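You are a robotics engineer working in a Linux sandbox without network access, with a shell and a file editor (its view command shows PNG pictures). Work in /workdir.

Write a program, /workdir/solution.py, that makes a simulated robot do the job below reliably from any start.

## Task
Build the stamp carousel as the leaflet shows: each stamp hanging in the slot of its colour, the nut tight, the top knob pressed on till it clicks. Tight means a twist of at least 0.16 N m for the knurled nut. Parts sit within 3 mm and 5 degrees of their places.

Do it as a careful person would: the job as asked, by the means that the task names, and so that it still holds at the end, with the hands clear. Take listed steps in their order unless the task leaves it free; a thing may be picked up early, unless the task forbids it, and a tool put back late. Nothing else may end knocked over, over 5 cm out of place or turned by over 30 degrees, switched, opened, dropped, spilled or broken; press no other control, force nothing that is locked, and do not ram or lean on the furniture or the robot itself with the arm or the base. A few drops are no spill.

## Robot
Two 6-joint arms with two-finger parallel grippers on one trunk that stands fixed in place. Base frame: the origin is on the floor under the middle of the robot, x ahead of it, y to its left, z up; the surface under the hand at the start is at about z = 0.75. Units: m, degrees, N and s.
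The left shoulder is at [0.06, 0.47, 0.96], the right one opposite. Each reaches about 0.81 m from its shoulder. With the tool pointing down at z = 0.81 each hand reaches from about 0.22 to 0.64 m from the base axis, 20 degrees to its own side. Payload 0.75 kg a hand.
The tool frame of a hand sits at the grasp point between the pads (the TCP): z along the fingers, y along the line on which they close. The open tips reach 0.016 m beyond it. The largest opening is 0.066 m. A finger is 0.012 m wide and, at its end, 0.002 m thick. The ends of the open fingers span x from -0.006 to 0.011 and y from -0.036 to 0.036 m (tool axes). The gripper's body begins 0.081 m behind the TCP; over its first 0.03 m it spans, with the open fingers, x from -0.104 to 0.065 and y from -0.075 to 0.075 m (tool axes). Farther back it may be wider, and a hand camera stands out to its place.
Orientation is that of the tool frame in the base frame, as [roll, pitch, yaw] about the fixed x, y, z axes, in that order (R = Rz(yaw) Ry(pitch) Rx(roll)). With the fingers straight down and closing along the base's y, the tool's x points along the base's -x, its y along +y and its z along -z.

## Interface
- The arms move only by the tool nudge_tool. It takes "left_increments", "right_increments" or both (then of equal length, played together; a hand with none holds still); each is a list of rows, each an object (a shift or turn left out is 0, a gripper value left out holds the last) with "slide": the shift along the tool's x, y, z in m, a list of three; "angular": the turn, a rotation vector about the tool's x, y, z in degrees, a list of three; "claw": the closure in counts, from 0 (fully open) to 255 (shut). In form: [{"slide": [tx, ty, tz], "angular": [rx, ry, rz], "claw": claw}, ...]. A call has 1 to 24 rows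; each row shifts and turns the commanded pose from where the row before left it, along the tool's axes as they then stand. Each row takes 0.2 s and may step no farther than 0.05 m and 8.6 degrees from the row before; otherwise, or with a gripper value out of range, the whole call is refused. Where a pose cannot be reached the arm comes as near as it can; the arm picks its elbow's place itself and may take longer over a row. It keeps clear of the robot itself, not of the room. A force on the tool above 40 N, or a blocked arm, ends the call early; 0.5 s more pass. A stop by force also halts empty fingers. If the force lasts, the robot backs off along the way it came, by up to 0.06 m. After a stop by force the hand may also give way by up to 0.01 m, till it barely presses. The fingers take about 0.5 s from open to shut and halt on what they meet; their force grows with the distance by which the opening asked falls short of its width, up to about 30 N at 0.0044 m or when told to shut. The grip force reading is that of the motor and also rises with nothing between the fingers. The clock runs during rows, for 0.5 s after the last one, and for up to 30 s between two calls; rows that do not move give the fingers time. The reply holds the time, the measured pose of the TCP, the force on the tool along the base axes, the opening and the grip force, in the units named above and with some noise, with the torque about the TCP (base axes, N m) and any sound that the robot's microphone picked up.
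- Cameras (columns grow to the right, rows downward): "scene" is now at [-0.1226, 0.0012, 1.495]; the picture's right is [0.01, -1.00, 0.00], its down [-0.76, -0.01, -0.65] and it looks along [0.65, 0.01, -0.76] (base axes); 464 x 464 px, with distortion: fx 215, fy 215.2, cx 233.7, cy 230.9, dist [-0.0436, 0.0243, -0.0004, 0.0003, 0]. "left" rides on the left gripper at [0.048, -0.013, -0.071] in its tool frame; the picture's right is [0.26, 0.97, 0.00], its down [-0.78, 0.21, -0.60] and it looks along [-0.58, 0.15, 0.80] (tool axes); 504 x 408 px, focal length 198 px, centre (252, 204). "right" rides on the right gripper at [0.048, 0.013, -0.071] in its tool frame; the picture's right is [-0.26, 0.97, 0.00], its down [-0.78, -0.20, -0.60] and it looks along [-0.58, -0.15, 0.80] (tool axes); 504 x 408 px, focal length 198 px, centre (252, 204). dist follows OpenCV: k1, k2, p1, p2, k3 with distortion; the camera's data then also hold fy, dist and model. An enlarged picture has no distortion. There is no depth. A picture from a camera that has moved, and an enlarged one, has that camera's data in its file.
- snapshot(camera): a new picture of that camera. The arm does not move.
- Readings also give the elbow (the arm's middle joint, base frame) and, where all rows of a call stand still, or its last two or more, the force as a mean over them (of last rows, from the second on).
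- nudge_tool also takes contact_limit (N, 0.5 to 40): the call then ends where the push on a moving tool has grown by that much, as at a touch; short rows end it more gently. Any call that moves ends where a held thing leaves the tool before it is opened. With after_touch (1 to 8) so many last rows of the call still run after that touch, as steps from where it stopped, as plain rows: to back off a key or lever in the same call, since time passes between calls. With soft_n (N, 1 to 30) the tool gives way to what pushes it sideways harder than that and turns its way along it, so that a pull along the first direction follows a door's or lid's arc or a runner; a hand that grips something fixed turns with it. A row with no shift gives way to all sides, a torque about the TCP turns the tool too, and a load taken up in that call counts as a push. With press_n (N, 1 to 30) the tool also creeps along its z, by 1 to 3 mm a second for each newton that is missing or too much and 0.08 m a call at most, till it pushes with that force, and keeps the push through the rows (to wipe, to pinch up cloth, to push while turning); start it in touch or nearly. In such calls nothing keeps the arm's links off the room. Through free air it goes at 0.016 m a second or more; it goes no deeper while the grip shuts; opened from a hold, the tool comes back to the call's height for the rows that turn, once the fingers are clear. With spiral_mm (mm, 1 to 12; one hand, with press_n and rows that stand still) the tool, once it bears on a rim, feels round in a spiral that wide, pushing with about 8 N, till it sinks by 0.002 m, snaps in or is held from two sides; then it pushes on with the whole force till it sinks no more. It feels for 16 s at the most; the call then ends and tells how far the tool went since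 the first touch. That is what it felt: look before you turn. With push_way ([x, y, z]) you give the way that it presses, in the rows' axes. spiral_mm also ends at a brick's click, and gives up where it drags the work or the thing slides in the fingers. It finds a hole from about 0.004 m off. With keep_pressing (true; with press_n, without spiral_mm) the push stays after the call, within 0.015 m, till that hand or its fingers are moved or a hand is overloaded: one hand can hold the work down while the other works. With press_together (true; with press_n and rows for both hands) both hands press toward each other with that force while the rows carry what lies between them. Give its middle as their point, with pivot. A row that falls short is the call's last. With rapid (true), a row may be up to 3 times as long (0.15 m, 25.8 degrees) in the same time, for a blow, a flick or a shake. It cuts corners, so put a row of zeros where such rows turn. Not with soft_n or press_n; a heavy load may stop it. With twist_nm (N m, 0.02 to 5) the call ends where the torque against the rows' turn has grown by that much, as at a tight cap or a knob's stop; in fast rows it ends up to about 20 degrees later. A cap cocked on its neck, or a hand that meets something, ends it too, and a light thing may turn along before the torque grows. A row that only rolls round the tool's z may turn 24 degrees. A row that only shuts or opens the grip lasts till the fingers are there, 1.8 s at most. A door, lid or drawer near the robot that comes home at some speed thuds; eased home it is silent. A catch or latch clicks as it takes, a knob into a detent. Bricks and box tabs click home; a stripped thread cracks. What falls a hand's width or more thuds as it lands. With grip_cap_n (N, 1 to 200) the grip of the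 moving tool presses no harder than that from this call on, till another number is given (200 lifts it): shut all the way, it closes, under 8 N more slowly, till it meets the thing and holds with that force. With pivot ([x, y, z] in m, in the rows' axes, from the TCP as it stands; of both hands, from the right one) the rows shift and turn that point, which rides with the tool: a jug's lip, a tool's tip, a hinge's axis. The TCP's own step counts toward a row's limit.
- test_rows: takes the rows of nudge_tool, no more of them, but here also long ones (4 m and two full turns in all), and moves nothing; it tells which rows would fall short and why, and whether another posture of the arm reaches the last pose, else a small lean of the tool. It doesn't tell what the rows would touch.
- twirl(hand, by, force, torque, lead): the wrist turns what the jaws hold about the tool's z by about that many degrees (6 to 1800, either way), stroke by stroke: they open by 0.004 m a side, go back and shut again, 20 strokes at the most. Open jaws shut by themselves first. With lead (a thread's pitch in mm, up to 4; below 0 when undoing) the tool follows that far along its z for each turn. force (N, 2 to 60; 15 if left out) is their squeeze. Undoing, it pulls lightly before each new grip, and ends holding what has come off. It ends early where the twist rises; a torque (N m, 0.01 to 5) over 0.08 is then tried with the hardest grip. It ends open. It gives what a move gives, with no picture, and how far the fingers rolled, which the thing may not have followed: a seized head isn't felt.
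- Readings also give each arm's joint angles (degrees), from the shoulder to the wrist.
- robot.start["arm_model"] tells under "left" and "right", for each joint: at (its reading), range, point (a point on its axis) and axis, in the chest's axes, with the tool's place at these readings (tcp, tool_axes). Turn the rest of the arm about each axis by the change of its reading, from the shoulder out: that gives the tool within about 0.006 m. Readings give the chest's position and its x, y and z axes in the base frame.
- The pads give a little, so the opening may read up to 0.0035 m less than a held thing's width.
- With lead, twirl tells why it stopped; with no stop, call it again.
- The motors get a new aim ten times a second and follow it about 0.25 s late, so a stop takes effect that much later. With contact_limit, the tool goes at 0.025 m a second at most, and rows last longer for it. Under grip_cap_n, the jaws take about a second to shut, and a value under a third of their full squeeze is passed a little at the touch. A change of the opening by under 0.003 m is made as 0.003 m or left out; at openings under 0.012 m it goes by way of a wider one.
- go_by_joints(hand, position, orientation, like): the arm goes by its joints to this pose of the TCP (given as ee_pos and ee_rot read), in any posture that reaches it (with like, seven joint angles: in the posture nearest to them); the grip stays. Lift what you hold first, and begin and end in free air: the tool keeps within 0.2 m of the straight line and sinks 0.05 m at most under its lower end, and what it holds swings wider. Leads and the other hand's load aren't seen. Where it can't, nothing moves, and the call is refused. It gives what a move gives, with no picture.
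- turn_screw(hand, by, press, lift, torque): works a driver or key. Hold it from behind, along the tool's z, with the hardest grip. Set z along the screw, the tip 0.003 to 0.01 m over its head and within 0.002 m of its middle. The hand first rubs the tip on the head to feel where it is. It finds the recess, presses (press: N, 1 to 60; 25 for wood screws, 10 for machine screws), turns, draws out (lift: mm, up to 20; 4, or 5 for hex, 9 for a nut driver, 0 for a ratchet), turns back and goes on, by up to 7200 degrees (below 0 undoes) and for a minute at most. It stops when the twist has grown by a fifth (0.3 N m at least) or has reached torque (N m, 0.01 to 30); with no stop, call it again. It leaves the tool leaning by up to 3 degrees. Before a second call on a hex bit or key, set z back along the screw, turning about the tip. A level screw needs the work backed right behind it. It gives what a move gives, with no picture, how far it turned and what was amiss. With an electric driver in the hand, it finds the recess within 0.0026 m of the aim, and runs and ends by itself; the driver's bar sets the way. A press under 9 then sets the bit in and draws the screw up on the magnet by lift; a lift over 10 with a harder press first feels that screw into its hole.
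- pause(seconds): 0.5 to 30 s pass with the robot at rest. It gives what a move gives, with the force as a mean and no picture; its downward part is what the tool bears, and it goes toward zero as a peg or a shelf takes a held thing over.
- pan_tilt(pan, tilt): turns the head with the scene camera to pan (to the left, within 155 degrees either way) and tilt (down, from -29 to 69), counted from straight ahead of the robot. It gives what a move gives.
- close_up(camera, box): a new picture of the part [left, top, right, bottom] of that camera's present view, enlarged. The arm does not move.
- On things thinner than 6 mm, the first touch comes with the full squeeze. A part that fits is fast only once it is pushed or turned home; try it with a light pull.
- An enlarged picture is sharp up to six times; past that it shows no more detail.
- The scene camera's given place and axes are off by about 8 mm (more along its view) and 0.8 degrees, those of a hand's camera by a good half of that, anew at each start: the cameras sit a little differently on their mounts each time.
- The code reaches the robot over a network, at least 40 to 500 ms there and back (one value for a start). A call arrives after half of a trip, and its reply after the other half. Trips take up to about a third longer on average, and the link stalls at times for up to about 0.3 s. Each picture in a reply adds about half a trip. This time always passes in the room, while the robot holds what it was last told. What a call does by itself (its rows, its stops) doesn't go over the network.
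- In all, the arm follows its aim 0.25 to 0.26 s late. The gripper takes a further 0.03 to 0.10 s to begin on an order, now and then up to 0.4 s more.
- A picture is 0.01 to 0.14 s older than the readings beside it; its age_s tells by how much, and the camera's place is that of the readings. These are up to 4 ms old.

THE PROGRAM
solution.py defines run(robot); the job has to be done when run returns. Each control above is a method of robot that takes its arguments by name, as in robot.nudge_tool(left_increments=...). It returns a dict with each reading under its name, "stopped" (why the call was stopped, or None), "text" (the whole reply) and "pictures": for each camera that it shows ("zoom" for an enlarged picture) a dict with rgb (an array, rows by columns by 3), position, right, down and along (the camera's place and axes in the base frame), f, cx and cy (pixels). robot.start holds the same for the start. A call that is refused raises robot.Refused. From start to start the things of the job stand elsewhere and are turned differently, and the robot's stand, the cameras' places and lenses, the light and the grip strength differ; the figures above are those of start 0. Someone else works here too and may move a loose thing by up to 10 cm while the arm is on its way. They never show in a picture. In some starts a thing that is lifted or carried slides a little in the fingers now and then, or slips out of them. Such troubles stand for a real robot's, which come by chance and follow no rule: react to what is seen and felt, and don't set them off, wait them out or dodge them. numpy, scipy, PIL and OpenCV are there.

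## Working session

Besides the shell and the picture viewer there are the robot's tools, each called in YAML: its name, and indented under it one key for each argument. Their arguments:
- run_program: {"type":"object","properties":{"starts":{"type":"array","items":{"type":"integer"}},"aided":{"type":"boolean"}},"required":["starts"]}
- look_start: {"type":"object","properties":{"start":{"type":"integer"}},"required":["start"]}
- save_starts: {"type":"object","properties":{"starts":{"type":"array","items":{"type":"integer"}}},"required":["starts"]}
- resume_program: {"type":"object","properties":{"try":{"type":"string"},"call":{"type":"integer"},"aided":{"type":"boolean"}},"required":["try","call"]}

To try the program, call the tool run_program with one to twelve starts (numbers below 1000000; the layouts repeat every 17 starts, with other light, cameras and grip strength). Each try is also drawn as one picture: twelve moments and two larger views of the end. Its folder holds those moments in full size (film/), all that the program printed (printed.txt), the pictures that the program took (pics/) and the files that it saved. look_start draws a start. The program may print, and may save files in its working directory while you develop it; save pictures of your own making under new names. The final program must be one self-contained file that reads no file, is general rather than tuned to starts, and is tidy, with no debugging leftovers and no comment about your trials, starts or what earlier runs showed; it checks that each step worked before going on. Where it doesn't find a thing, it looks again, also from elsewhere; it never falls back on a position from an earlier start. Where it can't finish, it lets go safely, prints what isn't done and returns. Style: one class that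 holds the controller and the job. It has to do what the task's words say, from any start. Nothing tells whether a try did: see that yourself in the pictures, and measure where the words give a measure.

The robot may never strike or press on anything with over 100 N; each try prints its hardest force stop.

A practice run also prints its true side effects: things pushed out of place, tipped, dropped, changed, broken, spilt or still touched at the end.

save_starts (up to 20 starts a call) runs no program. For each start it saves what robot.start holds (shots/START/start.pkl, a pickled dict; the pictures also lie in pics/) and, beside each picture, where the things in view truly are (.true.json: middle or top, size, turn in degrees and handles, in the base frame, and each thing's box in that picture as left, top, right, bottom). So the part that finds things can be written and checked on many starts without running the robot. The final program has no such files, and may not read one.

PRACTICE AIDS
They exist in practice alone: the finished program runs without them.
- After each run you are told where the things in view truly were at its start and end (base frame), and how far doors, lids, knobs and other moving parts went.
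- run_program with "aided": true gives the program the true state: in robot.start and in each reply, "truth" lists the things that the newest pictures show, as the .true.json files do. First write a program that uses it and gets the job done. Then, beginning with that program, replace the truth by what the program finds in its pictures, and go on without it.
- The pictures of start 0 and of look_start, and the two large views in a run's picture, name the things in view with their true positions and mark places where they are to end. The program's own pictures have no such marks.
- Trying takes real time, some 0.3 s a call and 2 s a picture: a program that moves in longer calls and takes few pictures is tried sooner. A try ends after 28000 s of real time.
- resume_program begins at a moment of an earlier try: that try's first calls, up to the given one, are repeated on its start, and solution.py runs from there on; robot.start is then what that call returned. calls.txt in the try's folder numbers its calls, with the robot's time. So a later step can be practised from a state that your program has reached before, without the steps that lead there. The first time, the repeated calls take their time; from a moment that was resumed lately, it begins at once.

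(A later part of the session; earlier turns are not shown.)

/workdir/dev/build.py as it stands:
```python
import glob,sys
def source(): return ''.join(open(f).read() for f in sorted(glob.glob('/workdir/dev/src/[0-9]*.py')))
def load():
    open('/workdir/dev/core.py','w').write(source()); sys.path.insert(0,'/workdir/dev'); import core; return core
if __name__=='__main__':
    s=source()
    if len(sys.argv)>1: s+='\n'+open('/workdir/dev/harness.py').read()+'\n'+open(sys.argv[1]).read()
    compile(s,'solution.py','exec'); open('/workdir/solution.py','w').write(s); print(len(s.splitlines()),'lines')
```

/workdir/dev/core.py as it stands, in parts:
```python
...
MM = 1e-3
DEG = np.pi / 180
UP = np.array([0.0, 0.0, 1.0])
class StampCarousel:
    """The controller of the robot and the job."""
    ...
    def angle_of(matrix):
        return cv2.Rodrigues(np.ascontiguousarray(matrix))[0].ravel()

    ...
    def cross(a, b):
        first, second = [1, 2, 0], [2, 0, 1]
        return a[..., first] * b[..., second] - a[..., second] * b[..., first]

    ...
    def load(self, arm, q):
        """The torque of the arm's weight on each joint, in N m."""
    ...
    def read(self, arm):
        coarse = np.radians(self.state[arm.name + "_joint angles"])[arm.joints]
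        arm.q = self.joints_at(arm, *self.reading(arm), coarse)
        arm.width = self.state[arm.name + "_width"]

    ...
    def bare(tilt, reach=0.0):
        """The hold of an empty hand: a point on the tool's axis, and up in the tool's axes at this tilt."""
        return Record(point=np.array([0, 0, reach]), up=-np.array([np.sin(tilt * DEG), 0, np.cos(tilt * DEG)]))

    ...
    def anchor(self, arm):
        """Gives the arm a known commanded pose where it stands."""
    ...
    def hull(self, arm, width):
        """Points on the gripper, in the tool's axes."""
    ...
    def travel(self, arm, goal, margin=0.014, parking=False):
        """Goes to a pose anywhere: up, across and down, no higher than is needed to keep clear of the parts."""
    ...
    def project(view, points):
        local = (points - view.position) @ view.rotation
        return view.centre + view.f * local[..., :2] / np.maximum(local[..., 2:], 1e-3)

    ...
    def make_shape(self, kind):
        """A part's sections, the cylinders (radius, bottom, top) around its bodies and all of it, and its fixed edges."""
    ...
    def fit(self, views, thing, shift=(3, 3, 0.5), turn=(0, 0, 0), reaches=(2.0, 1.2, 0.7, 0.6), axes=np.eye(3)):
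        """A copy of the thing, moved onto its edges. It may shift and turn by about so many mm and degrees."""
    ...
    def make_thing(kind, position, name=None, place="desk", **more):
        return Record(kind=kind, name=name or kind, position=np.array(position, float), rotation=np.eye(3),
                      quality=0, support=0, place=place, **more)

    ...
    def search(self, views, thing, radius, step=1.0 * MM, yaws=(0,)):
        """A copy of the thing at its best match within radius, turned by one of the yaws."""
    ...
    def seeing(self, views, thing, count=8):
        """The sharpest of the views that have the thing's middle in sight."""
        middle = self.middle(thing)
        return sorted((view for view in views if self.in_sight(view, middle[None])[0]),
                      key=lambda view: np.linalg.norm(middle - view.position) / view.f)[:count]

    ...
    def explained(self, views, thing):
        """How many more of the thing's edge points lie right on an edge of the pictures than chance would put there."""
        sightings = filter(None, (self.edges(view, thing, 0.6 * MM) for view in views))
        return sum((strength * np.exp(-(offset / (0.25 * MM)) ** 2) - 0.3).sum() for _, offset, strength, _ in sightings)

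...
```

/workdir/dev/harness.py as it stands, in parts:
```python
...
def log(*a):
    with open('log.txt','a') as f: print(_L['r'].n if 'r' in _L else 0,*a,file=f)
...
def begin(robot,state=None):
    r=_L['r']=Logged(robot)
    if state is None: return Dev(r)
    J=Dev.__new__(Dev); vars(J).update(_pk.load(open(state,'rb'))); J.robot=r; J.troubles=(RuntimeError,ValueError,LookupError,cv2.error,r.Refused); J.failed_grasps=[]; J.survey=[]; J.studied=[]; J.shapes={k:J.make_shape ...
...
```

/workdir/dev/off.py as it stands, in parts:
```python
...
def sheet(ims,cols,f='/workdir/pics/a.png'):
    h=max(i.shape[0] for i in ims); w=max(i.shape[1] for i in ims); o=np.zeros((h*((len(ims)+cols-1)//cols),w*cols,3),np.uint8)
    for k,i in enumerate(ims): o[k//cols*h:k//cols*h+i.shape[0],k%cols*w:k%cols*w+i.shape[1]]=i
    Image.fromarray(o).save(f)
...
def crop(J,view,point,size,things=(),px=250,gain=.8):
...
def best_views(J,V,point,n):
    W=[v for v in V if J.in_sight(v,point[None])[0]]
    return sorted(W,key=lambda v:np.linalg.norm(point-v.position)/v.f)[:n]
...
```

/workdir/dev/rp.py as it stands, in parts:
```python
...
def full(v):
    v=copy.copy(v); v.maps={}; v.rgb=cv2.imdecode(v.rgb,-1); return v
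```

View /workdir/pics/a.png

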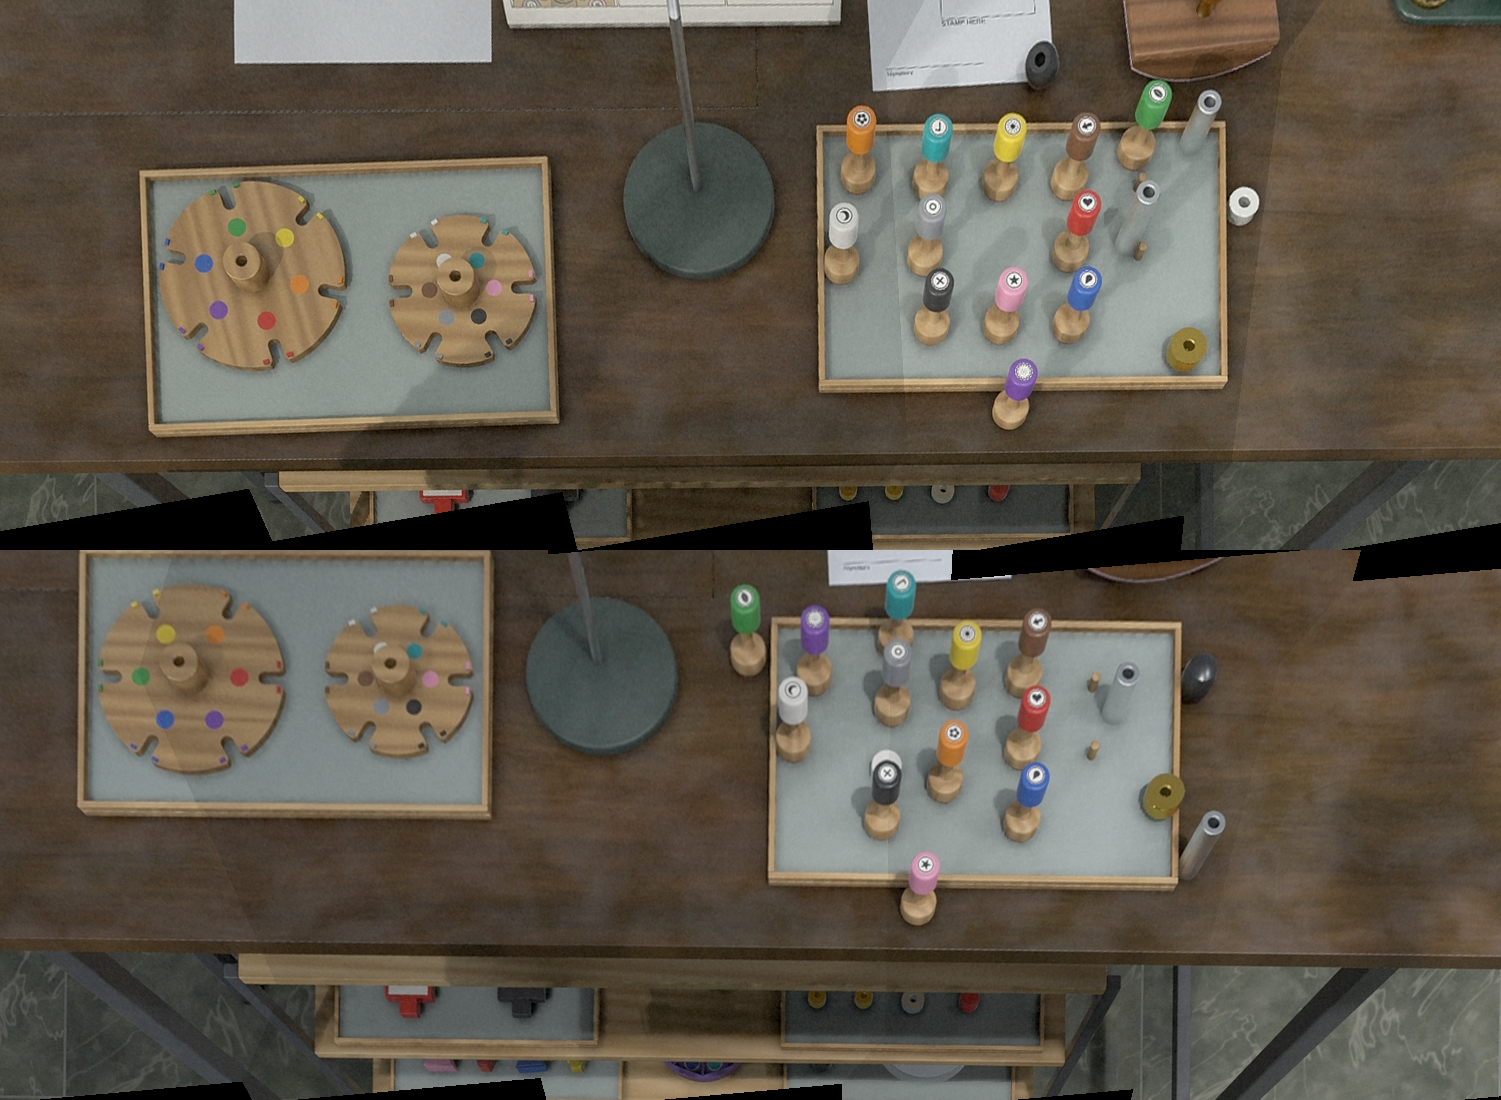

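```bash
cd /workdir/dev; cat > t51.py <<'E'
from off import *
from rp import full
S=pickle.load(open('surveys.pkl','rb'))
J=StampCarousel.__new__(StampCarousel); J.shapes={k:J.make_shape(k) for k in J.PARTS}; J.head=None; J.studied=[]
def rect(b,a,h,sp=10):
    out=[]
    for s in (-1,1):
        t=np.arange(-a+6,a-5,sp); out.append((np.c_[0*t+s*b,t,0*t+h]*MM,np.tile([0,1.,0],(len(t),1))))
        t=np.arange(-b+6,b-5,sp); out.append((np.c_[t,0*t+s*a,0*t+h]*MM,np.tile([1.,0,0],(len(t),1))))
    return out
def shape(*R): return Record(bodies=[],solids=np.zeros((0,3)),bulk=np.zeros((0,3)),curves=[np.vstack(p) for p in zip(*sum((rect(*r) for r in R),[]))],radius=.19,height=0)
J.shapes['tray']=shape((102.5,163.5,15),(98,159,15))
R=[]
for run,th,V in S:
    V=[full(v) for v in V]; J.things=th
    for v in V: v.things=list(th.values())
    sc=[v for v in V if v.eye is None]; hand=[v for v in V if v.eye]
    for grp in ([t for t in th.values() if t.kind=='stamp'],[th[k] for k in J.DISCS]):
        t0=time.time(); c=np.mean([t.position for t in grp],axis=0); t=J.make_thing('tray',[c[0],c[1],J.DESK]); W=J.seeing(sc,t,3)
        g=J.search(W,t,.07,2*MM,np.arange(-18,18.1,1.5)*DEG); f=J.fit(W,g,(3,3,0),(0,0,2),(3,2,1.2))
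        H=[v for v in hand if np.linalg.norm((v.position-f.position)[:2])<.3]
        f2=J.fit(H,f,(3,3,2),(0,0,2),(2,1.2,.7))
        print(run,'score %.2f'%g.score,(f.position-t.position)/MM,'yaw %.1f'%np.degrees(np.arctan2(f.rotation[1,0],f.rotation[0,0])),'q%.2f'%f.quality,'hand',(f2.position-f.position)/MM,'q%.2f'%f2.quality,(f.position-th['foot'].position)@f.rotation/MM,'%.1fs'%(time.time()-t0))
        R.append((run,f2,H))
    for v in V: v.maps={}
ims=[]
for run,f,H in R[2:6:2]:
    for p in ([100,161,15],[-100,161,15],[-100,-161,15],[100,-161,15],[49,-95,5],[-5,-95,5]):
        p=f.position+f.rotation@np.array(p)*MM; v=best_views(J,H,p,1)
        if v: ims.append(crop(J,v[0],p,.03,[f],px=370))
sheet(ims,4)
pickle.dump([(run,f) for run,f,H in R],open('trays.pkl','wb'))
E
OMP_NUM_THREADS=1 python3 t51.py | sed 's/  */ /g'
```

```text
034_start102 score 0.55 [ -3.09 -30.77 -0. ] yaw -0.1 q0.95 hand [ 0.14 0.41 -0.56] q0.72 [ -41.31 -262.36 -0.25] 1.1s
034_start102 score 0.78 [1.55 0.84 0. ] yaw 2.0 q0.96 hand [ 0.64 -0.25 -0.44] q0.74 [-16.88 329.74 -0.25] 0.8s
034_start111 score 0.55 [-10.14 -22.43 0. ] yaw 1.9 q0.74 hand [ 0.26 -0.22 -0.12] q0.42 [ -64.12 -252.96 -0.2 ] 1.0s
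034_start111 score 0.79 [-11.4 5.53 -0. ] yaw 2.0 q0.88 hand [ 0.68 0.07 -1.2 ] q0.90 [-71.92 282.48 -0.2 ] 0.8s
034_start114 score 0.46 [-18.1 -51.74 0. ] yaw 0.1 q0.80 hand [ 0.48 0.44 -0.28] q0.55 [ -73.04 -300.61 -0.31] 1.1s
034_start114 score 0.92 [-7.22 1.88 0. ] yaw -0.1 q0.89 hand [ 0.06 -0.24 0.28] q0.65 [-14.47 247.94 -0.31] 0.8s
034_start115 score 0.55 [ 3.78 -26.9 -0. ] yaw 0.9 q0.94 hand [ 0.2 0.34 -1.44] q0.84 [ -58.04 -254.34 -0.15] 1.0s
034_start115 score 0.55 [-16.98 14.01 -0. ] yaw -10.4 q0.89 hand [-0.16 0.22 -0.24] q0.81 [-86.36 261.98 -0.15] 0.8s
034_start110 score 0.45 [-32.41 -52.07 0. ] yaw 0.1 q0.86 hand [ 0.1 -0.05 0.17] q0.50 [ -68.01 -279.84 -0.15] 1.2s
034_start110 score 0.63 [-7.53 4.2 -0. ] yaw 13.1 q0.91 hand [0.28 0.06 0.1 ] q0.65 [ 9.38 276.54 -0.15] 0.7s
034_start112 score 0.44 [ -2.1 -47.11 0. ] yaw -0.5 q0.85 hand [ 0.76 0.81 -0.91] q0.56 [ -5.57 -263.76 -0.32] 1.3s
034_start112 score 0.68 [-9.8 5.52 -0. ] yaw 1.1 q0.90 hand [ 0.41 0.44 -0.33] q0.64 [-21.48 283.03 -0.32] 0.9s
033_start1 score 0.72 [ 21.51 -28.2 0. ] yaw -0.0 q0.90 hand [-0.16 -0.24 0. ] q0.66 [ -5.23 -275.11 -0.14] 1.0s
033_start1 score 0.83 [-13.9 3.02 0. ] yaw 4.3 q0.91 hand [ 0.65 -0.3 -0.15] q0.73 [ 7.9 287.7 -0.14] 0.8s
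033_start2 score 0.54 [ -8.95 -29.55 0. ] yaw -2.7 q0.92 hand [0.12 0.08 0.23] q0.50 [ -60.68 -312.49 -0.24] 1.3s
033_start2 score 0.66 [-9.69 2.22 0. ] yaw -0.7 q0.89 hand [0.65 0.04 0.05] q0.59 [-89.97 268.9 -0.24] 0.7s
033_start3 score 0.63 [ -6.15 -18.73 -0. ] yaw 1.6 q0.81 hand [ 0.28 0.14 -0.29] q0.51 [ -97.99 -268.69 -0.17] 1.0s
033_start3 score 0.78 [-0.03 6.11 0. ] yaw 3.0 q0.89 hand [-0.24 -0.24 -0.11] q0.83 [-99.12 290.37 -0.17] 0.5s
033_start5 score 0.73 [-10.05 -13.68 0. ] yaw 1.1 q0.90 hand [ 0.48 -0.61 -0.67] q0.69 [ -84.26 -260.71 -0.29] 1.0s
033_start5 score 0.85 [-5.55 6.66 0. ] yaw -8.6 q0.86 hand [ 0.79 0.26 -0.15] q0.73 [-116.55 282.52 -0.29] 0.7s
033_start6 score 0.72 [-14.24 -45.52 0. ] yaw 1.1 q0.89 hand [ 0.2 -0.08 0.14] q0.45 [ -70.53 -291.32 -0.27] 0.9s
033_start6 score 0.93 [ 9.87 2.67 -0. ] yaw -10.6 q0.92 hand [ 0.64 0.14 -0.26] q0.65 [-90.13 259.95 -0.27] 0.7s
033_start7 score 0.46 [-12.65 -32.23 -0. ] yaw -0.8 q0.93 hand [0.13 0.29 0.23] q0.44 [ -58.14 -275.77 -0.14] 1.1s
033_start7 score 0.65 [-8.17 4.41 0. ] yaw -2.8 q0.84 hand [ 0.22 0.64 -0.13] q0.60 [-25.34 259.2 -0.14] 0.9s
033_start11 score 0.70 [ 3.37 -34.82 -0. ] yaw 0.0 q0.88 hand [ 0.03 -0.01 0.37] q0.67 [ -44.08 -294.01 -0.2 ] 1.0s
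033_start11 score 0.68 [-12.06 1.99 0. ] yaw -3.3 q0.82 hand [-0.11 0.17 -0.06] q0.69 [ -7.24 309.8 -0.2 ] 0.8s
```

View /workdir/pics/a.png

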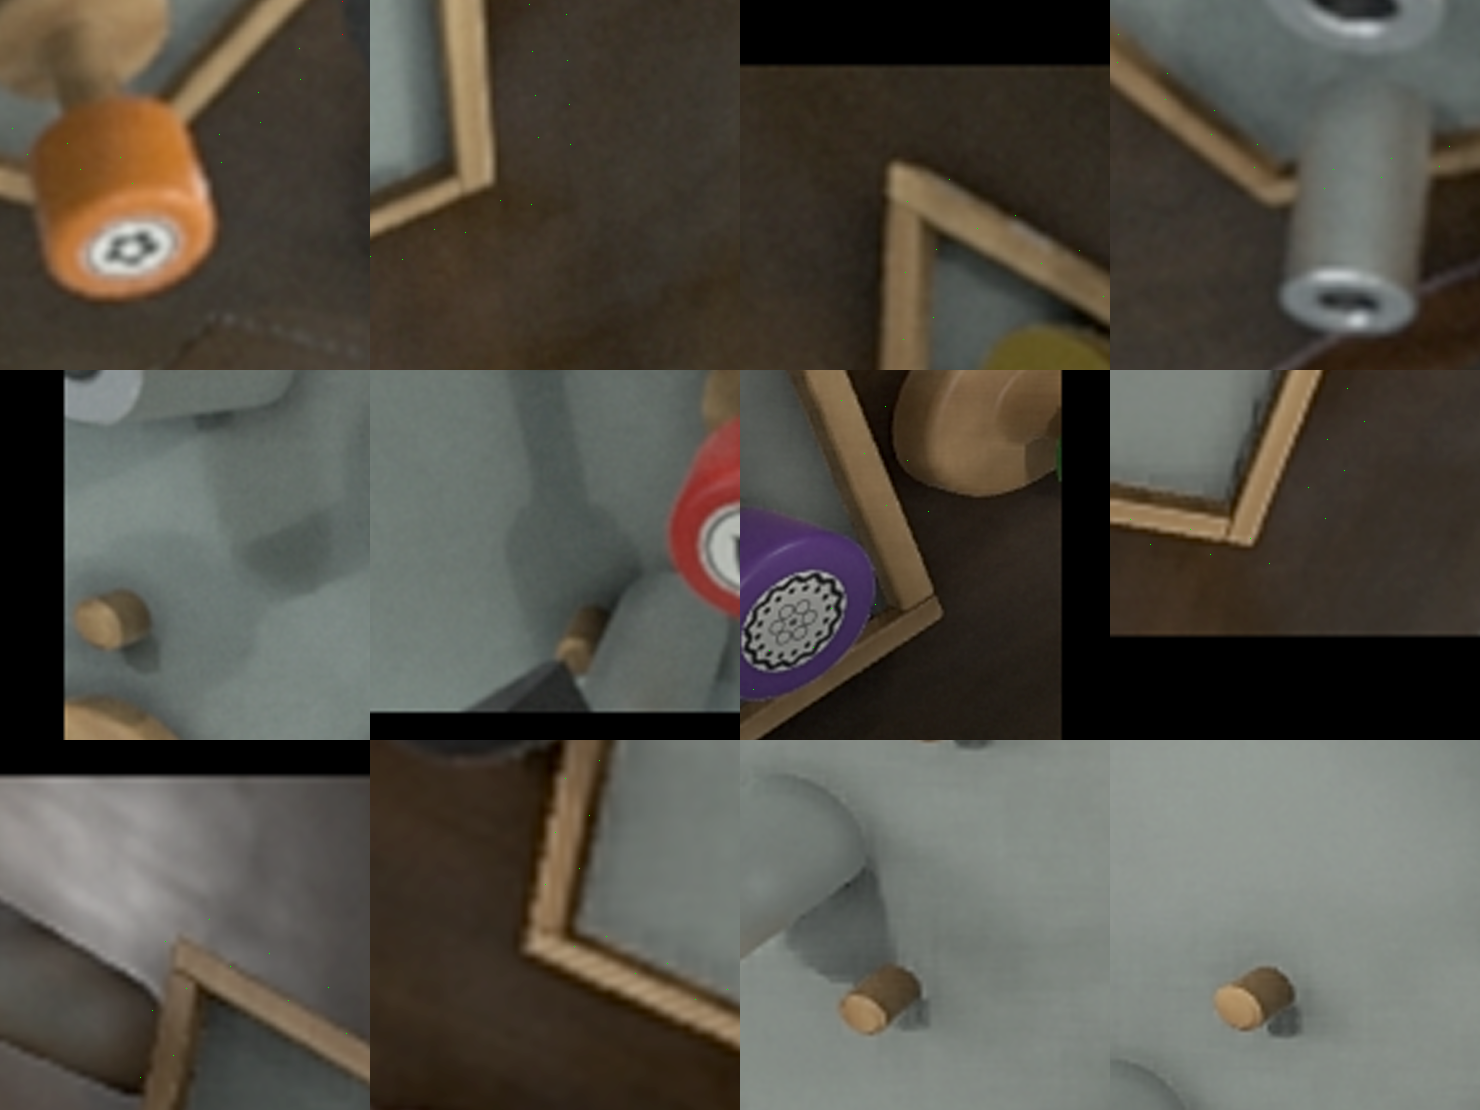

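```bash
cd /workdir/dev; cat > t52.py <<'E'
from off import *
from rp import full
S=pickle.load(open('surveys.pkl','rb')); R=pickle.load(open('trays.pkl','rb'))
J=StampCarousel.__new__(StampCarousel); J.shapes={k:J.make_shape(k) for k in J.PARTS}; J.head=None; J.studied=[]
def top(V,f,z,s=.0008):
    X,Y=np.meshgrid(np.arange(.128,-.128,-s),np.arange(.2,-.2,-s),indexing='ij'); P=f.position*[1,1,0]+np.stack([X,Y,0*X+z],-1)@f.rotation.T; out=np.zeros((*X.shape,3),np.uint8); best=np.full(X.shape,1e9)
    for v in V:
        px=J.project(v,P).astype(np.float32); d=np.abs(px-np.array(v.rgb.shape[1::-1])/2).max(-1); ok=(d<best)&(d<230)
        out[ok]=cv2.remap(v.rgb,px-.5,None,cv2.INTER_CUBIC)[ok]; best[ok]=d[ok]
    out=(255*(out/255.)**.7).astype(np.uint8); cv2.rectangle(out,(250-204,160-128),(250+204,160+128),(255,0,0)); return out
ims=[]
for k in (0,1,2,3,4,6,7,8,9,10,11,12):
    run,th,V=S[k]; ims.append(top([full(v) for v in V if v.eye is None],R[2*k][1],.765))
sheet(ims,3)
E
OMP_NUM_THREADS=1 python3 t52.py
```

```text
(no output)
```

View /workdir/pics/a.png

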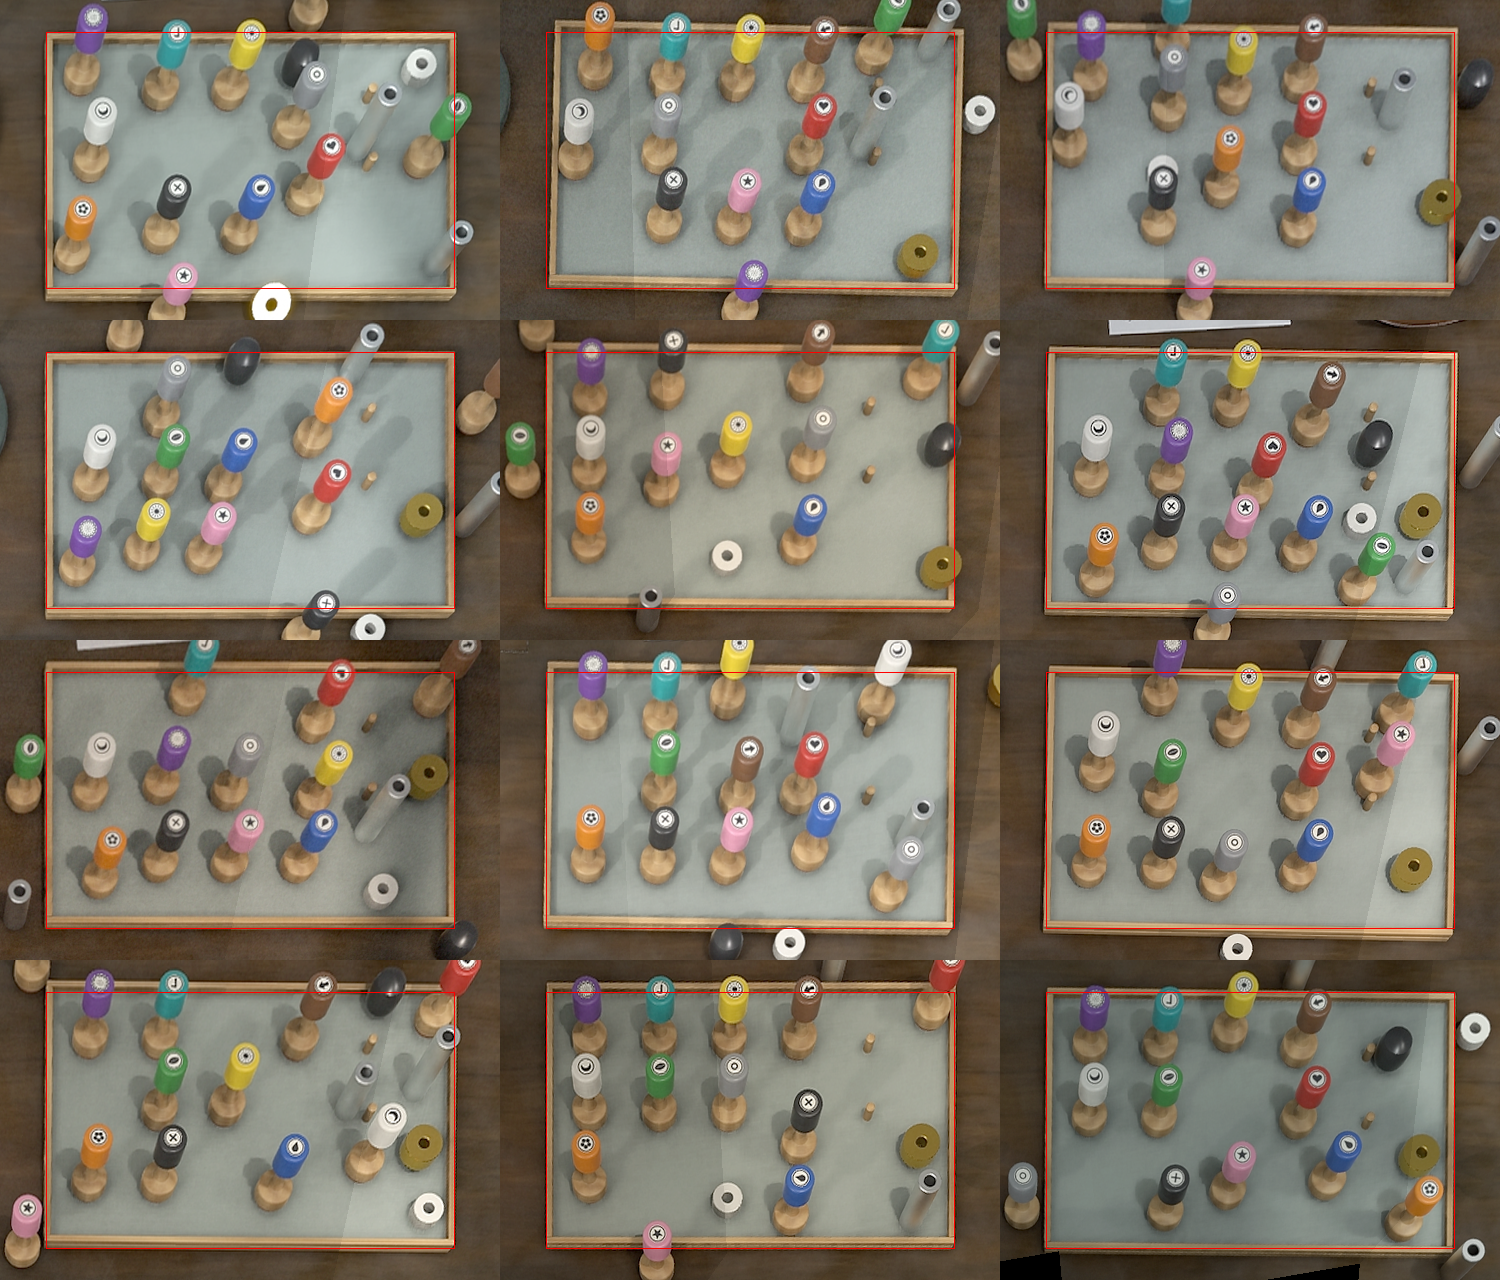

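```bash
cd /workdir/dev; cat > t51.py <<'E'
from off import *
from rp import full
S=pickle.load(open('surveys.pkl','rb'))
J=StampCarousel.__new__(StampCarousel); J.shapes={k:J.make_shape(k) for k in J.PARTS}; J.head=None; J.studied=[]
def shape(b,a,w,h,fl=5):
    lines=[]
    for out in np.array([(1,0,0),(-1,0,0),(0,1,0),(0,-1,0)],float):
        along=J.cross(UP,out); half=np.array([b,a,0])*MM; run=np.arange(-abs(along@half)+8*MM,abs(along@half)-7*MM,8*MM)[:,None]*along+out*half
        for inset,z,n1,n2 in ((0,0,-UP,out),(0,h,out,UP),(w,h,UP,-out),(w,fl,-out,-UP)):
            P=run+(UP*z-out*inset)*MM; lines.append((P,*(np.tile(v,(len(P),1)) for v in (along,n1,n2)),np.zeros(len(P),bool)))
    body=Record(section=np.zeros((0,2)),circles=[np.concatenate(p) for p in zip(*lines)])
    return Record(bodies=[body],solids=np.zeros((0,3)),bulk=np.zeros((0,3)),curves=np.zeros((2,0,3)),radius=.19,height=0)
J.shapes['tray']=shape(104,164,4,14)
R=[]
for run,th,V in S:
    V=[full(v) for v in V]; J.things=th
    for v in V: v.things=list(th.values())
    sc=[v for v in V if v.eye is None]; hand=[v for v in V if v.eye]
    for grp in ([t for t in th.values() if t.kind=='stamp'],[th[k] for k in J.DISCS]):
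        t0=time.time(); c=np.mean([t.position for t in grp],axis=0); t=J.make_thing('tray',[c[0],c[1],J.DESK]); W=J.seeing(sc,t,3)
        g=J.search(W,t,.08,2*MM,np.arange(-20,20.1,1)*DEG); f=J.fit(W,g,(3,3,0),(0,0,2),(2,1.2))
        H=[v for v in hand if np.linalg.norm((v.position-f.position)[:2])<.3][::3]
        f2=J.fit(H,f,(3,3,2),(0,0,2),(2,1.2,.7))
        print(run,'score %.2f'%g.score,'yaw %.1f'%np.degrees(np.arctan2(f.rotation[1,0],f.rotation[0,0])),'q%.2f'%f.quality,'hand',(f2.position-f.position)/MM,'q%.2f'%f2.quality,'%.1fs'%(time.time()-t0))
        R.append((run,f2,H))
    for v in V: v.maps={}
pickle.dump([(run,f) for run,f,H in R],open('trays.pkl','wb'))
base=[104,164,4,14,5]
for k in range(5):
    o=[]
    for d in (-1,-.5,0,.5,1):
        p=list(base); p[k]+=d; J.shapes['tray']=shape(*p); o.append(sum(J.explained(H,J.fit(H,f,(3,3,0),(0,0,2),(1.2,.7))) for run,f,H in R[:8]))
    print(k,np.round(o))
E
OMP_NUM_THREADS=1 python3 t51.py | sed 's/  */ /g'; sed -i 's/(250-204,160-128),(250+204,160+128)/(250-205,160-130),(250+205,160+130)/; s/\.765))/.764))/' t52.py; OMP_NUM_THREADS=1 python3 t52.py
```

```text
034_start102 score 0.55 yaw -0.1 q0.80 hand [0.5 0.14 0.48] q0.70 0.6s
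034_start102 score 0.75 yaw 2.1 q0.88 hand [ 0.63 0.19 -0.85] q0.91 0.6s
034_start111 score 0.56 yaw -0.0 q0.78 hand [ 0.2 -0.54 -0.01] q0.79 0.6s
034_start111 score 0.76 yaw 2.1 q0.75 hand [-0.03 -0.98 0.27] q0.87 0.6s
034_start114 score 0.44 yaw -0.8 q0.79 hand [ 0.58 -0.47 0. ] q0.75 0.9s
034_start114 score 0.92 yaw -0.2 q0.91 hand [ 0.11 0.37 -0.08] q0.84 0.6s
034_start115 score 0.52 yaw 0.1 q0.80 hand [ 0.53 0.22 -0.24] q0.73 0.7s
034_start115 score 0.53 yaw -11.1 q0.82 hand [-0.33 -0.55 -0.23] q0.75 1.1s
034_start110 score 0.43 yaw -0.9 q0.80 hand [ 0.13 0.01 -0.29] q0.84 1.1s
034_start110 score 0.62 yaw 12.9 q0.90 hand [-0.07 -0.38 0.17] q0.81 1.0s
034_start112 score 0.46 yaw -0.8 q0.86 hand [ 0.04 -0.39 -0.13] q0.77 1.1s
034_start112 score 0.65 yaw -0.8 q0.84 hand [-0.34 -0.15 -0.11] q0.63 0.6s
033_start1 score 0.72 yaw -1.1 q0.80 hand [ 1.11 0.5 -0.68] q0.87 0.6s
033_start1 score 0.77 yaw 5.0 q0.83 hand [-0.04 0.2 0.6 ] q0.82 0.6s
033_start2 score 0.49 yaw -3.0 q0.81 hand [ 0.43 -0.35 -0.22] q0.85 1.0s
033_start2 score 0.64 yaw 0.1 q0.82 hand [ 0.35 0.33 -0.57] q0.87 0.6s
033_start3 score 0.62 yaw 0.0 q0.80 hand [ 0.39 -0.08 -0.58] q0.85 0.7s
033_start3 score 0.76 yaw 3.0 q0.89 hand [0.13 0.52 0.31] q0.84 0.6s
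033_start5 score 0.69 yaw -0.1 q0.74 hand [0.28 0.52 0.38] q0.70 0.7s
033_start5 score 0.80 yaw -9.1 q0.88 hand [-0.02 -0.06 -0.26] q0.78 0.6s
033_start6 score 0.66 yaw 0.7 q0.83 hand [ 0.81 0.11 -0.11] q0.76 0.7s
033_start6 score 0.89 yaw -10.0 q0.89 hand [ 0.26 -0.13 -0.03] q0.89 0.6s
033_start7 score 0.52 yaw -1.1 q0.88 hand [ 0.84 -0.29 -0.85] q0.84 1.0s
033_start7 score 0.64 yaw -3.7 q0.86 hand [-0.27 1.03 0.39] q0.82 1.1s
033_start11 score 0.64 yaw -1.1 q0.81 hand [ 0.49 -0.31 -0.29] q0.82 0.7s
033_start11 score 0.64 yaw -3.1 q0.79 hand [-0.24 -0.53 0.03] q0.73 0.6s
0 [ -3. 22. 148. 27. -101.]
1 [ 61. 83. 148. 82. -13.]
2 [-70. 76. 148. 10. -63.]
3 [159. 138. 148. 33. 17.]
4 [-58. 28. 148. 140. 27.]
```

View /workdir/pics/a.png

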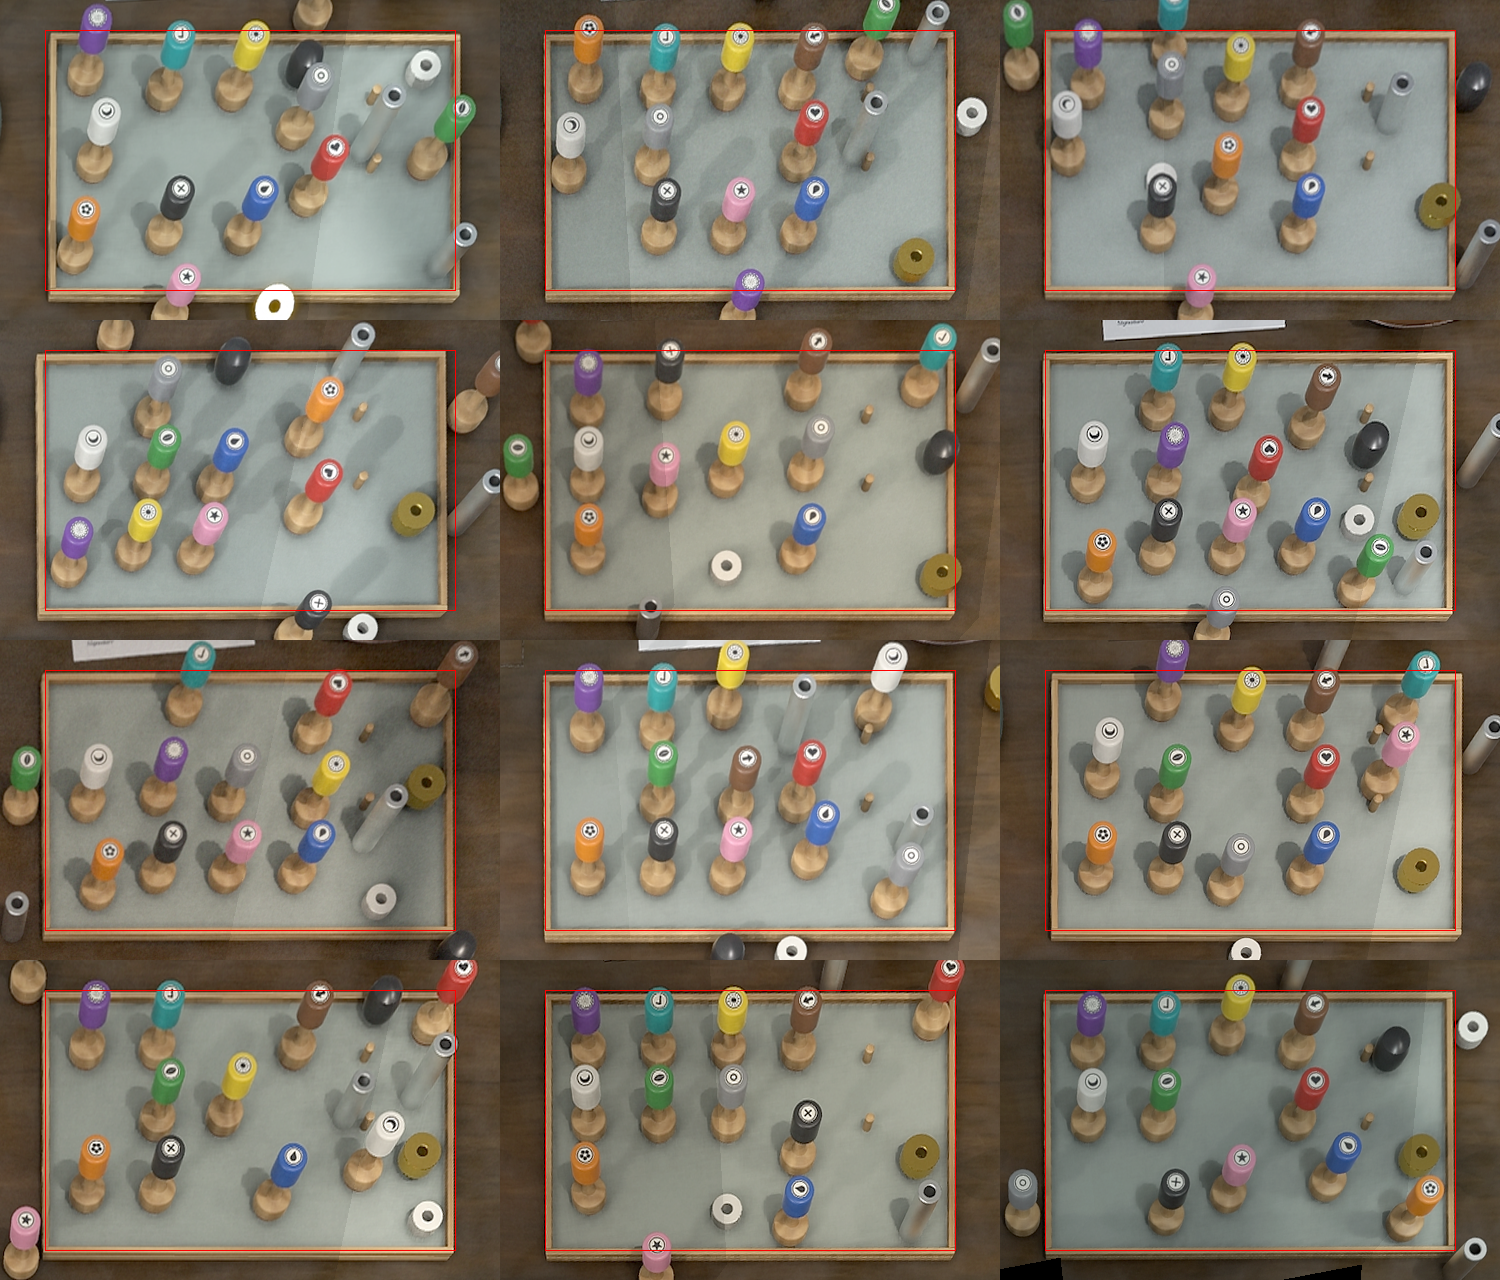

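```bash
cd /workdir/dev; python3 - <<'E'
s=open('t51.py').read()
s=s.replace("f=J.fit(W,g,(3,3,0),(0,0,2),(2,1.2))","W=J.seeing(V,g,40)[::2]; g=J.search(W,g,10*MM,MM,np.arange(-2,2.1,.5)*DEG); f=J.fit(W,g,(3,3,0),(0,0,2),(1.2,.7))")
s=s[:s.index('base=')].replace('shape(104,164,4,14)','shape(104,164,4,13.5)')
open('t51.py','w').write(s)
E
OMP_NUM_THREADS=1 python3 t51.py | sed 's/  */ /g' | cut -c1-100; OMP_NUM_THREADS=1 python3 t52.py
```

```text
034_start102 score 0.79 yaw -0.1 q0.83 hand [ 0.12 -0.39 -0.03] q0.83 1.4s
034_start102 score 0.94 yaw 2.0 q0.93 hand [ 0.28 0.53 -0.47] q0.94 1.1s
034_start111 score 0.81 yaw 0.9 q0.80 hand [ 0.07 -0.02 -0.45] q0.84 1.2s
034_start111 score 0.92 yaw 1.9 q0.91 hand [ 0.34 -0.43 -0.24] q0.92 1.0s
034_start114 score 0.88 yaw -0.6 q0.88 hand [0.36 0.03 0.25] q0.83 1.6s
034_start114 score 0.87 yaw -1.0 q0.86 hand [ 0.58 -0.14 -0.31] q0.90 1.1s
034_start115 score 0.83 yaw 0.7 q0.83 hand [ 0.23 0.34 -0.21] q0.84 1.4s
034_start115 score 0.83 yaw -10.4 q0.83 hand [0.15 0.74 0.03] q0.88 1.6s
034_start110 score 0.88 yaw -0.5 q0.87 hand [-0.05 0.05 0.02] q0.86 1.8s
034_start110 score 0.83 yaw 12.5 q0.83 hand [ 0.23 -0.02 -0.12] q0.87 1.4s
034_start112 score 0.84 yaw -0.6 q0.83 hand [ 0.07 0.35 -0.22] q0.82 1.6s
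034_start112 score 0.81 yaw 0.4 q0.84 hand [0.22 0.16 0.33] q0.84 1.2s
033_start1 score 0.86 yaw -1.3 q0.87 hand [-0.02 -0.04 -0.19] q0.87 1.4s
033_start1 score 0.87 yaw 4.9 q0.86 hand [ 0.15 -0.08 -0.67] q0.91 1.1s
033_start2 score 0.85 yaw -2.5 q0.83 hand [ 0.12 0.28 -0.32] q0.88 1.9s
033_start2 score 0.91 yaw -0.5 q0.90 hand [-0.17 -0.11 0.04] q0.90 1.0s
033_start3 score 0.81 yaw 0.5 q0.82 hand [ 0.09 -0.01 -0.21] q0.85 1.4s
033_start3 score 0.92 yaw 3.1 q0.88 hand [-0.02 -0.03 0.19] q0.89 1.1s
033_start5 score 0.84 yaw -0.4 q0.87 hand [ 0.27 -0.42 0.36] q0.82 1.4s
033_start5 score 0.88 yaw -9.5 q0.88 hand [-0.18 -0.41 -0.13] q0.86 1.1s
033_start6 score 0.86 yaw 0.6 q0.86 hand [-0.36 0.19 0.34] q0.85 1.4s
033_start6 score 0.91 yaw -10.4 q0.90 hand [-0.17 -0.27 0.54] q0.91 1.2s
033_start7 score 0.86 yaw -0.9 q0.85 hand [ 0.17 -0.08 -0.52] q0.85 1.9s
033_start7 score 0.82 yaw -3.9 q0.79 hand [-0.02 0.9 0.43] q0.83 1.6s
033_start11 score 0.84 yaw -0.9 q0.85 hand [ 0.27 0.29 -0.7 ] q0.87 1.4s
033_start11 score 0.85 yaw -1.9 q0.82 hand [ 0.18 -0.25 -0.49] q0.86 1.0s
```

View /workdir/pics/a.png

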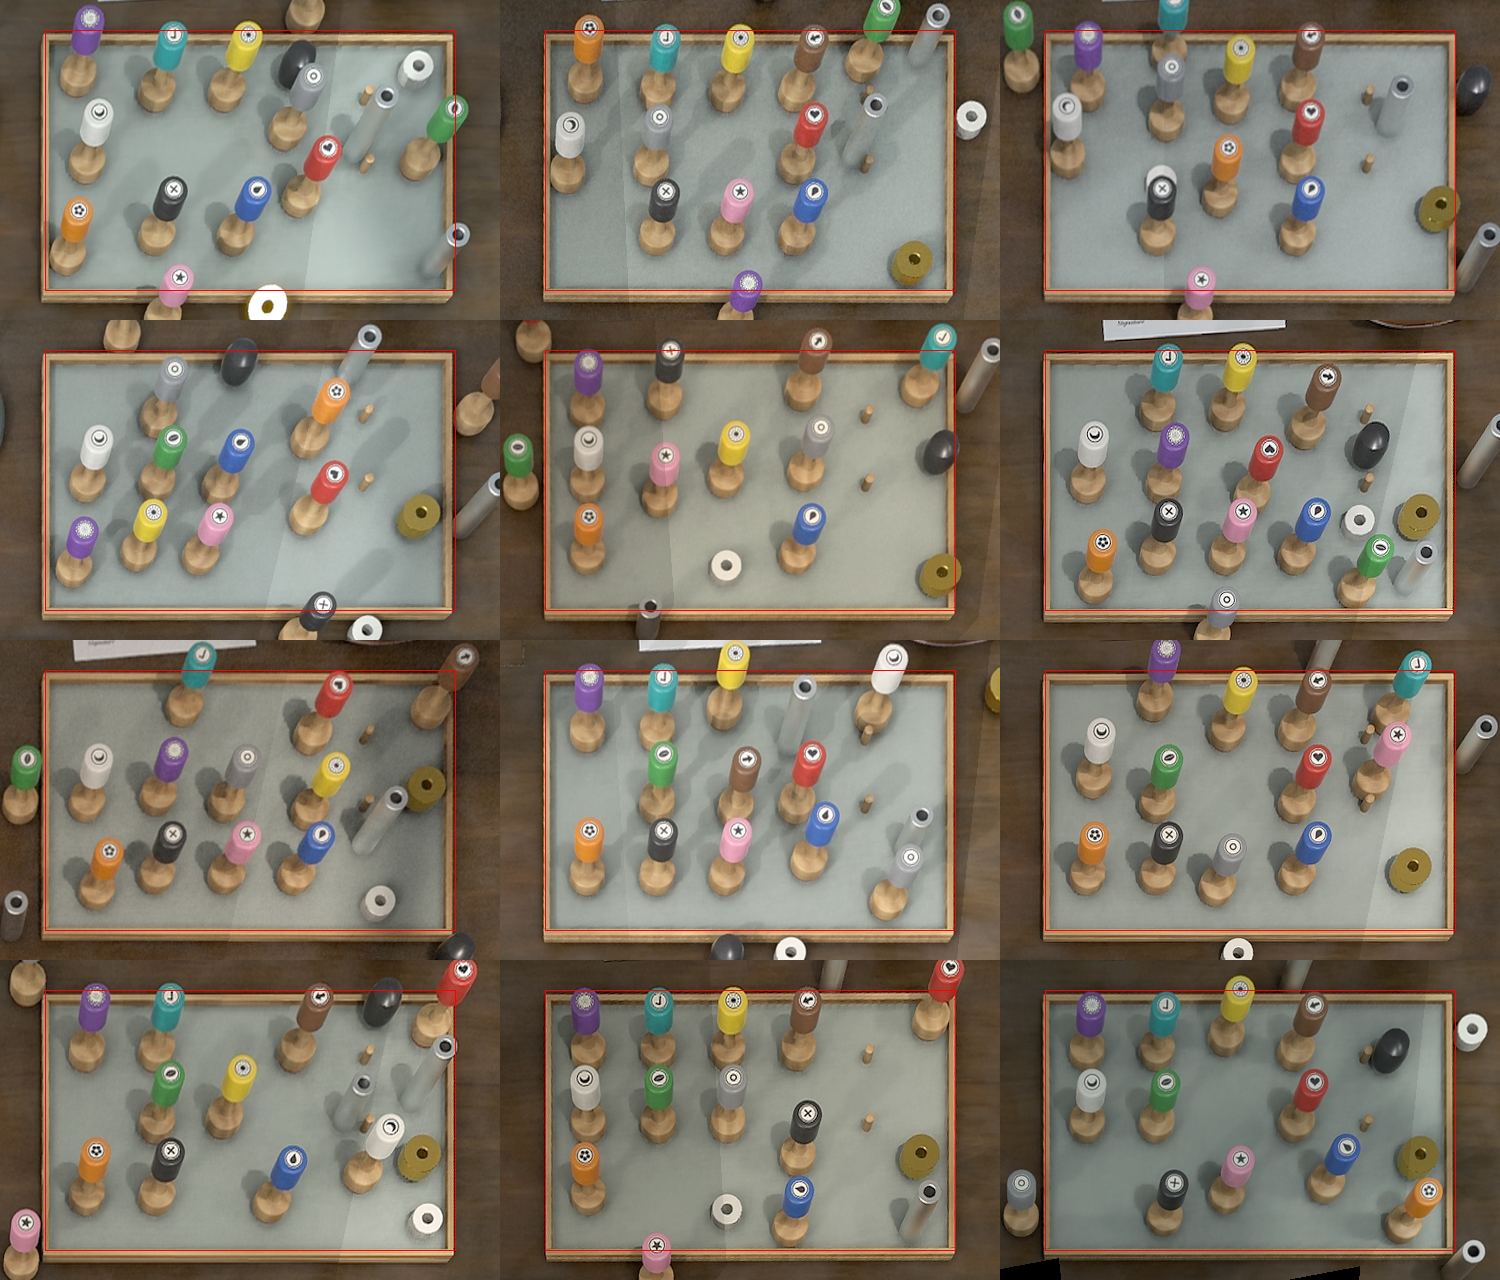

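```bash
cd /workdir; cat > dev/e12.py <<'E'
import re
def run(robot):
    J=begin(robot); arm=J.left; J.anchor(arm); H=J.hull(arm,.04)
    J.travel(arm,J.pose(arm,np.array([.42,.2,.93]),J.bare(0)))
    for y in (0.0,.2,.47):
      for z in (.765,.83):
        for tilt,face in ((0,0),(0,120),(35,0),(-35,150),(55,0)):
            p0=np.array([.42,y,z]); b=np.degrees(np.arctan2(*(p0-arm.shoulder)[1::-1])); turn=face-b if face==0 else -face-b if y<.3 else face
            pose=J.pose(arm,p0,J.bare(tilt),turn); P,R=arm.command
            rows=[{'slide':(R.T@(p0-P)).tolist(),'angular':(J.angle_of(R.T@pose.rotation)/DEG).tolist()}]+[{'slide':(pose.rotation.T@[-.012,0,0]).tolist()}]*23
            t=robot.test_rows(left_increments=rows)['text']; m=re.search(r'row[s]? (\d+)',t)
            k=int(m.group(1)) if m else 0; p=p0-[.012*(k-1),0,0]; W=p+H@pose.rotation.T; i=W[:,0].argmin()
            log(y,z,tilt,int(turn),'row',k,'x %.3f'%p[0],'hull',W[i]/MM,'wrist',(p-pose.rotation[:,2]*.2)/MM,t[:130].replace('\n',' '))
E
python3 dev/build.py dev/e12.py
```

```text
2060 lines
```

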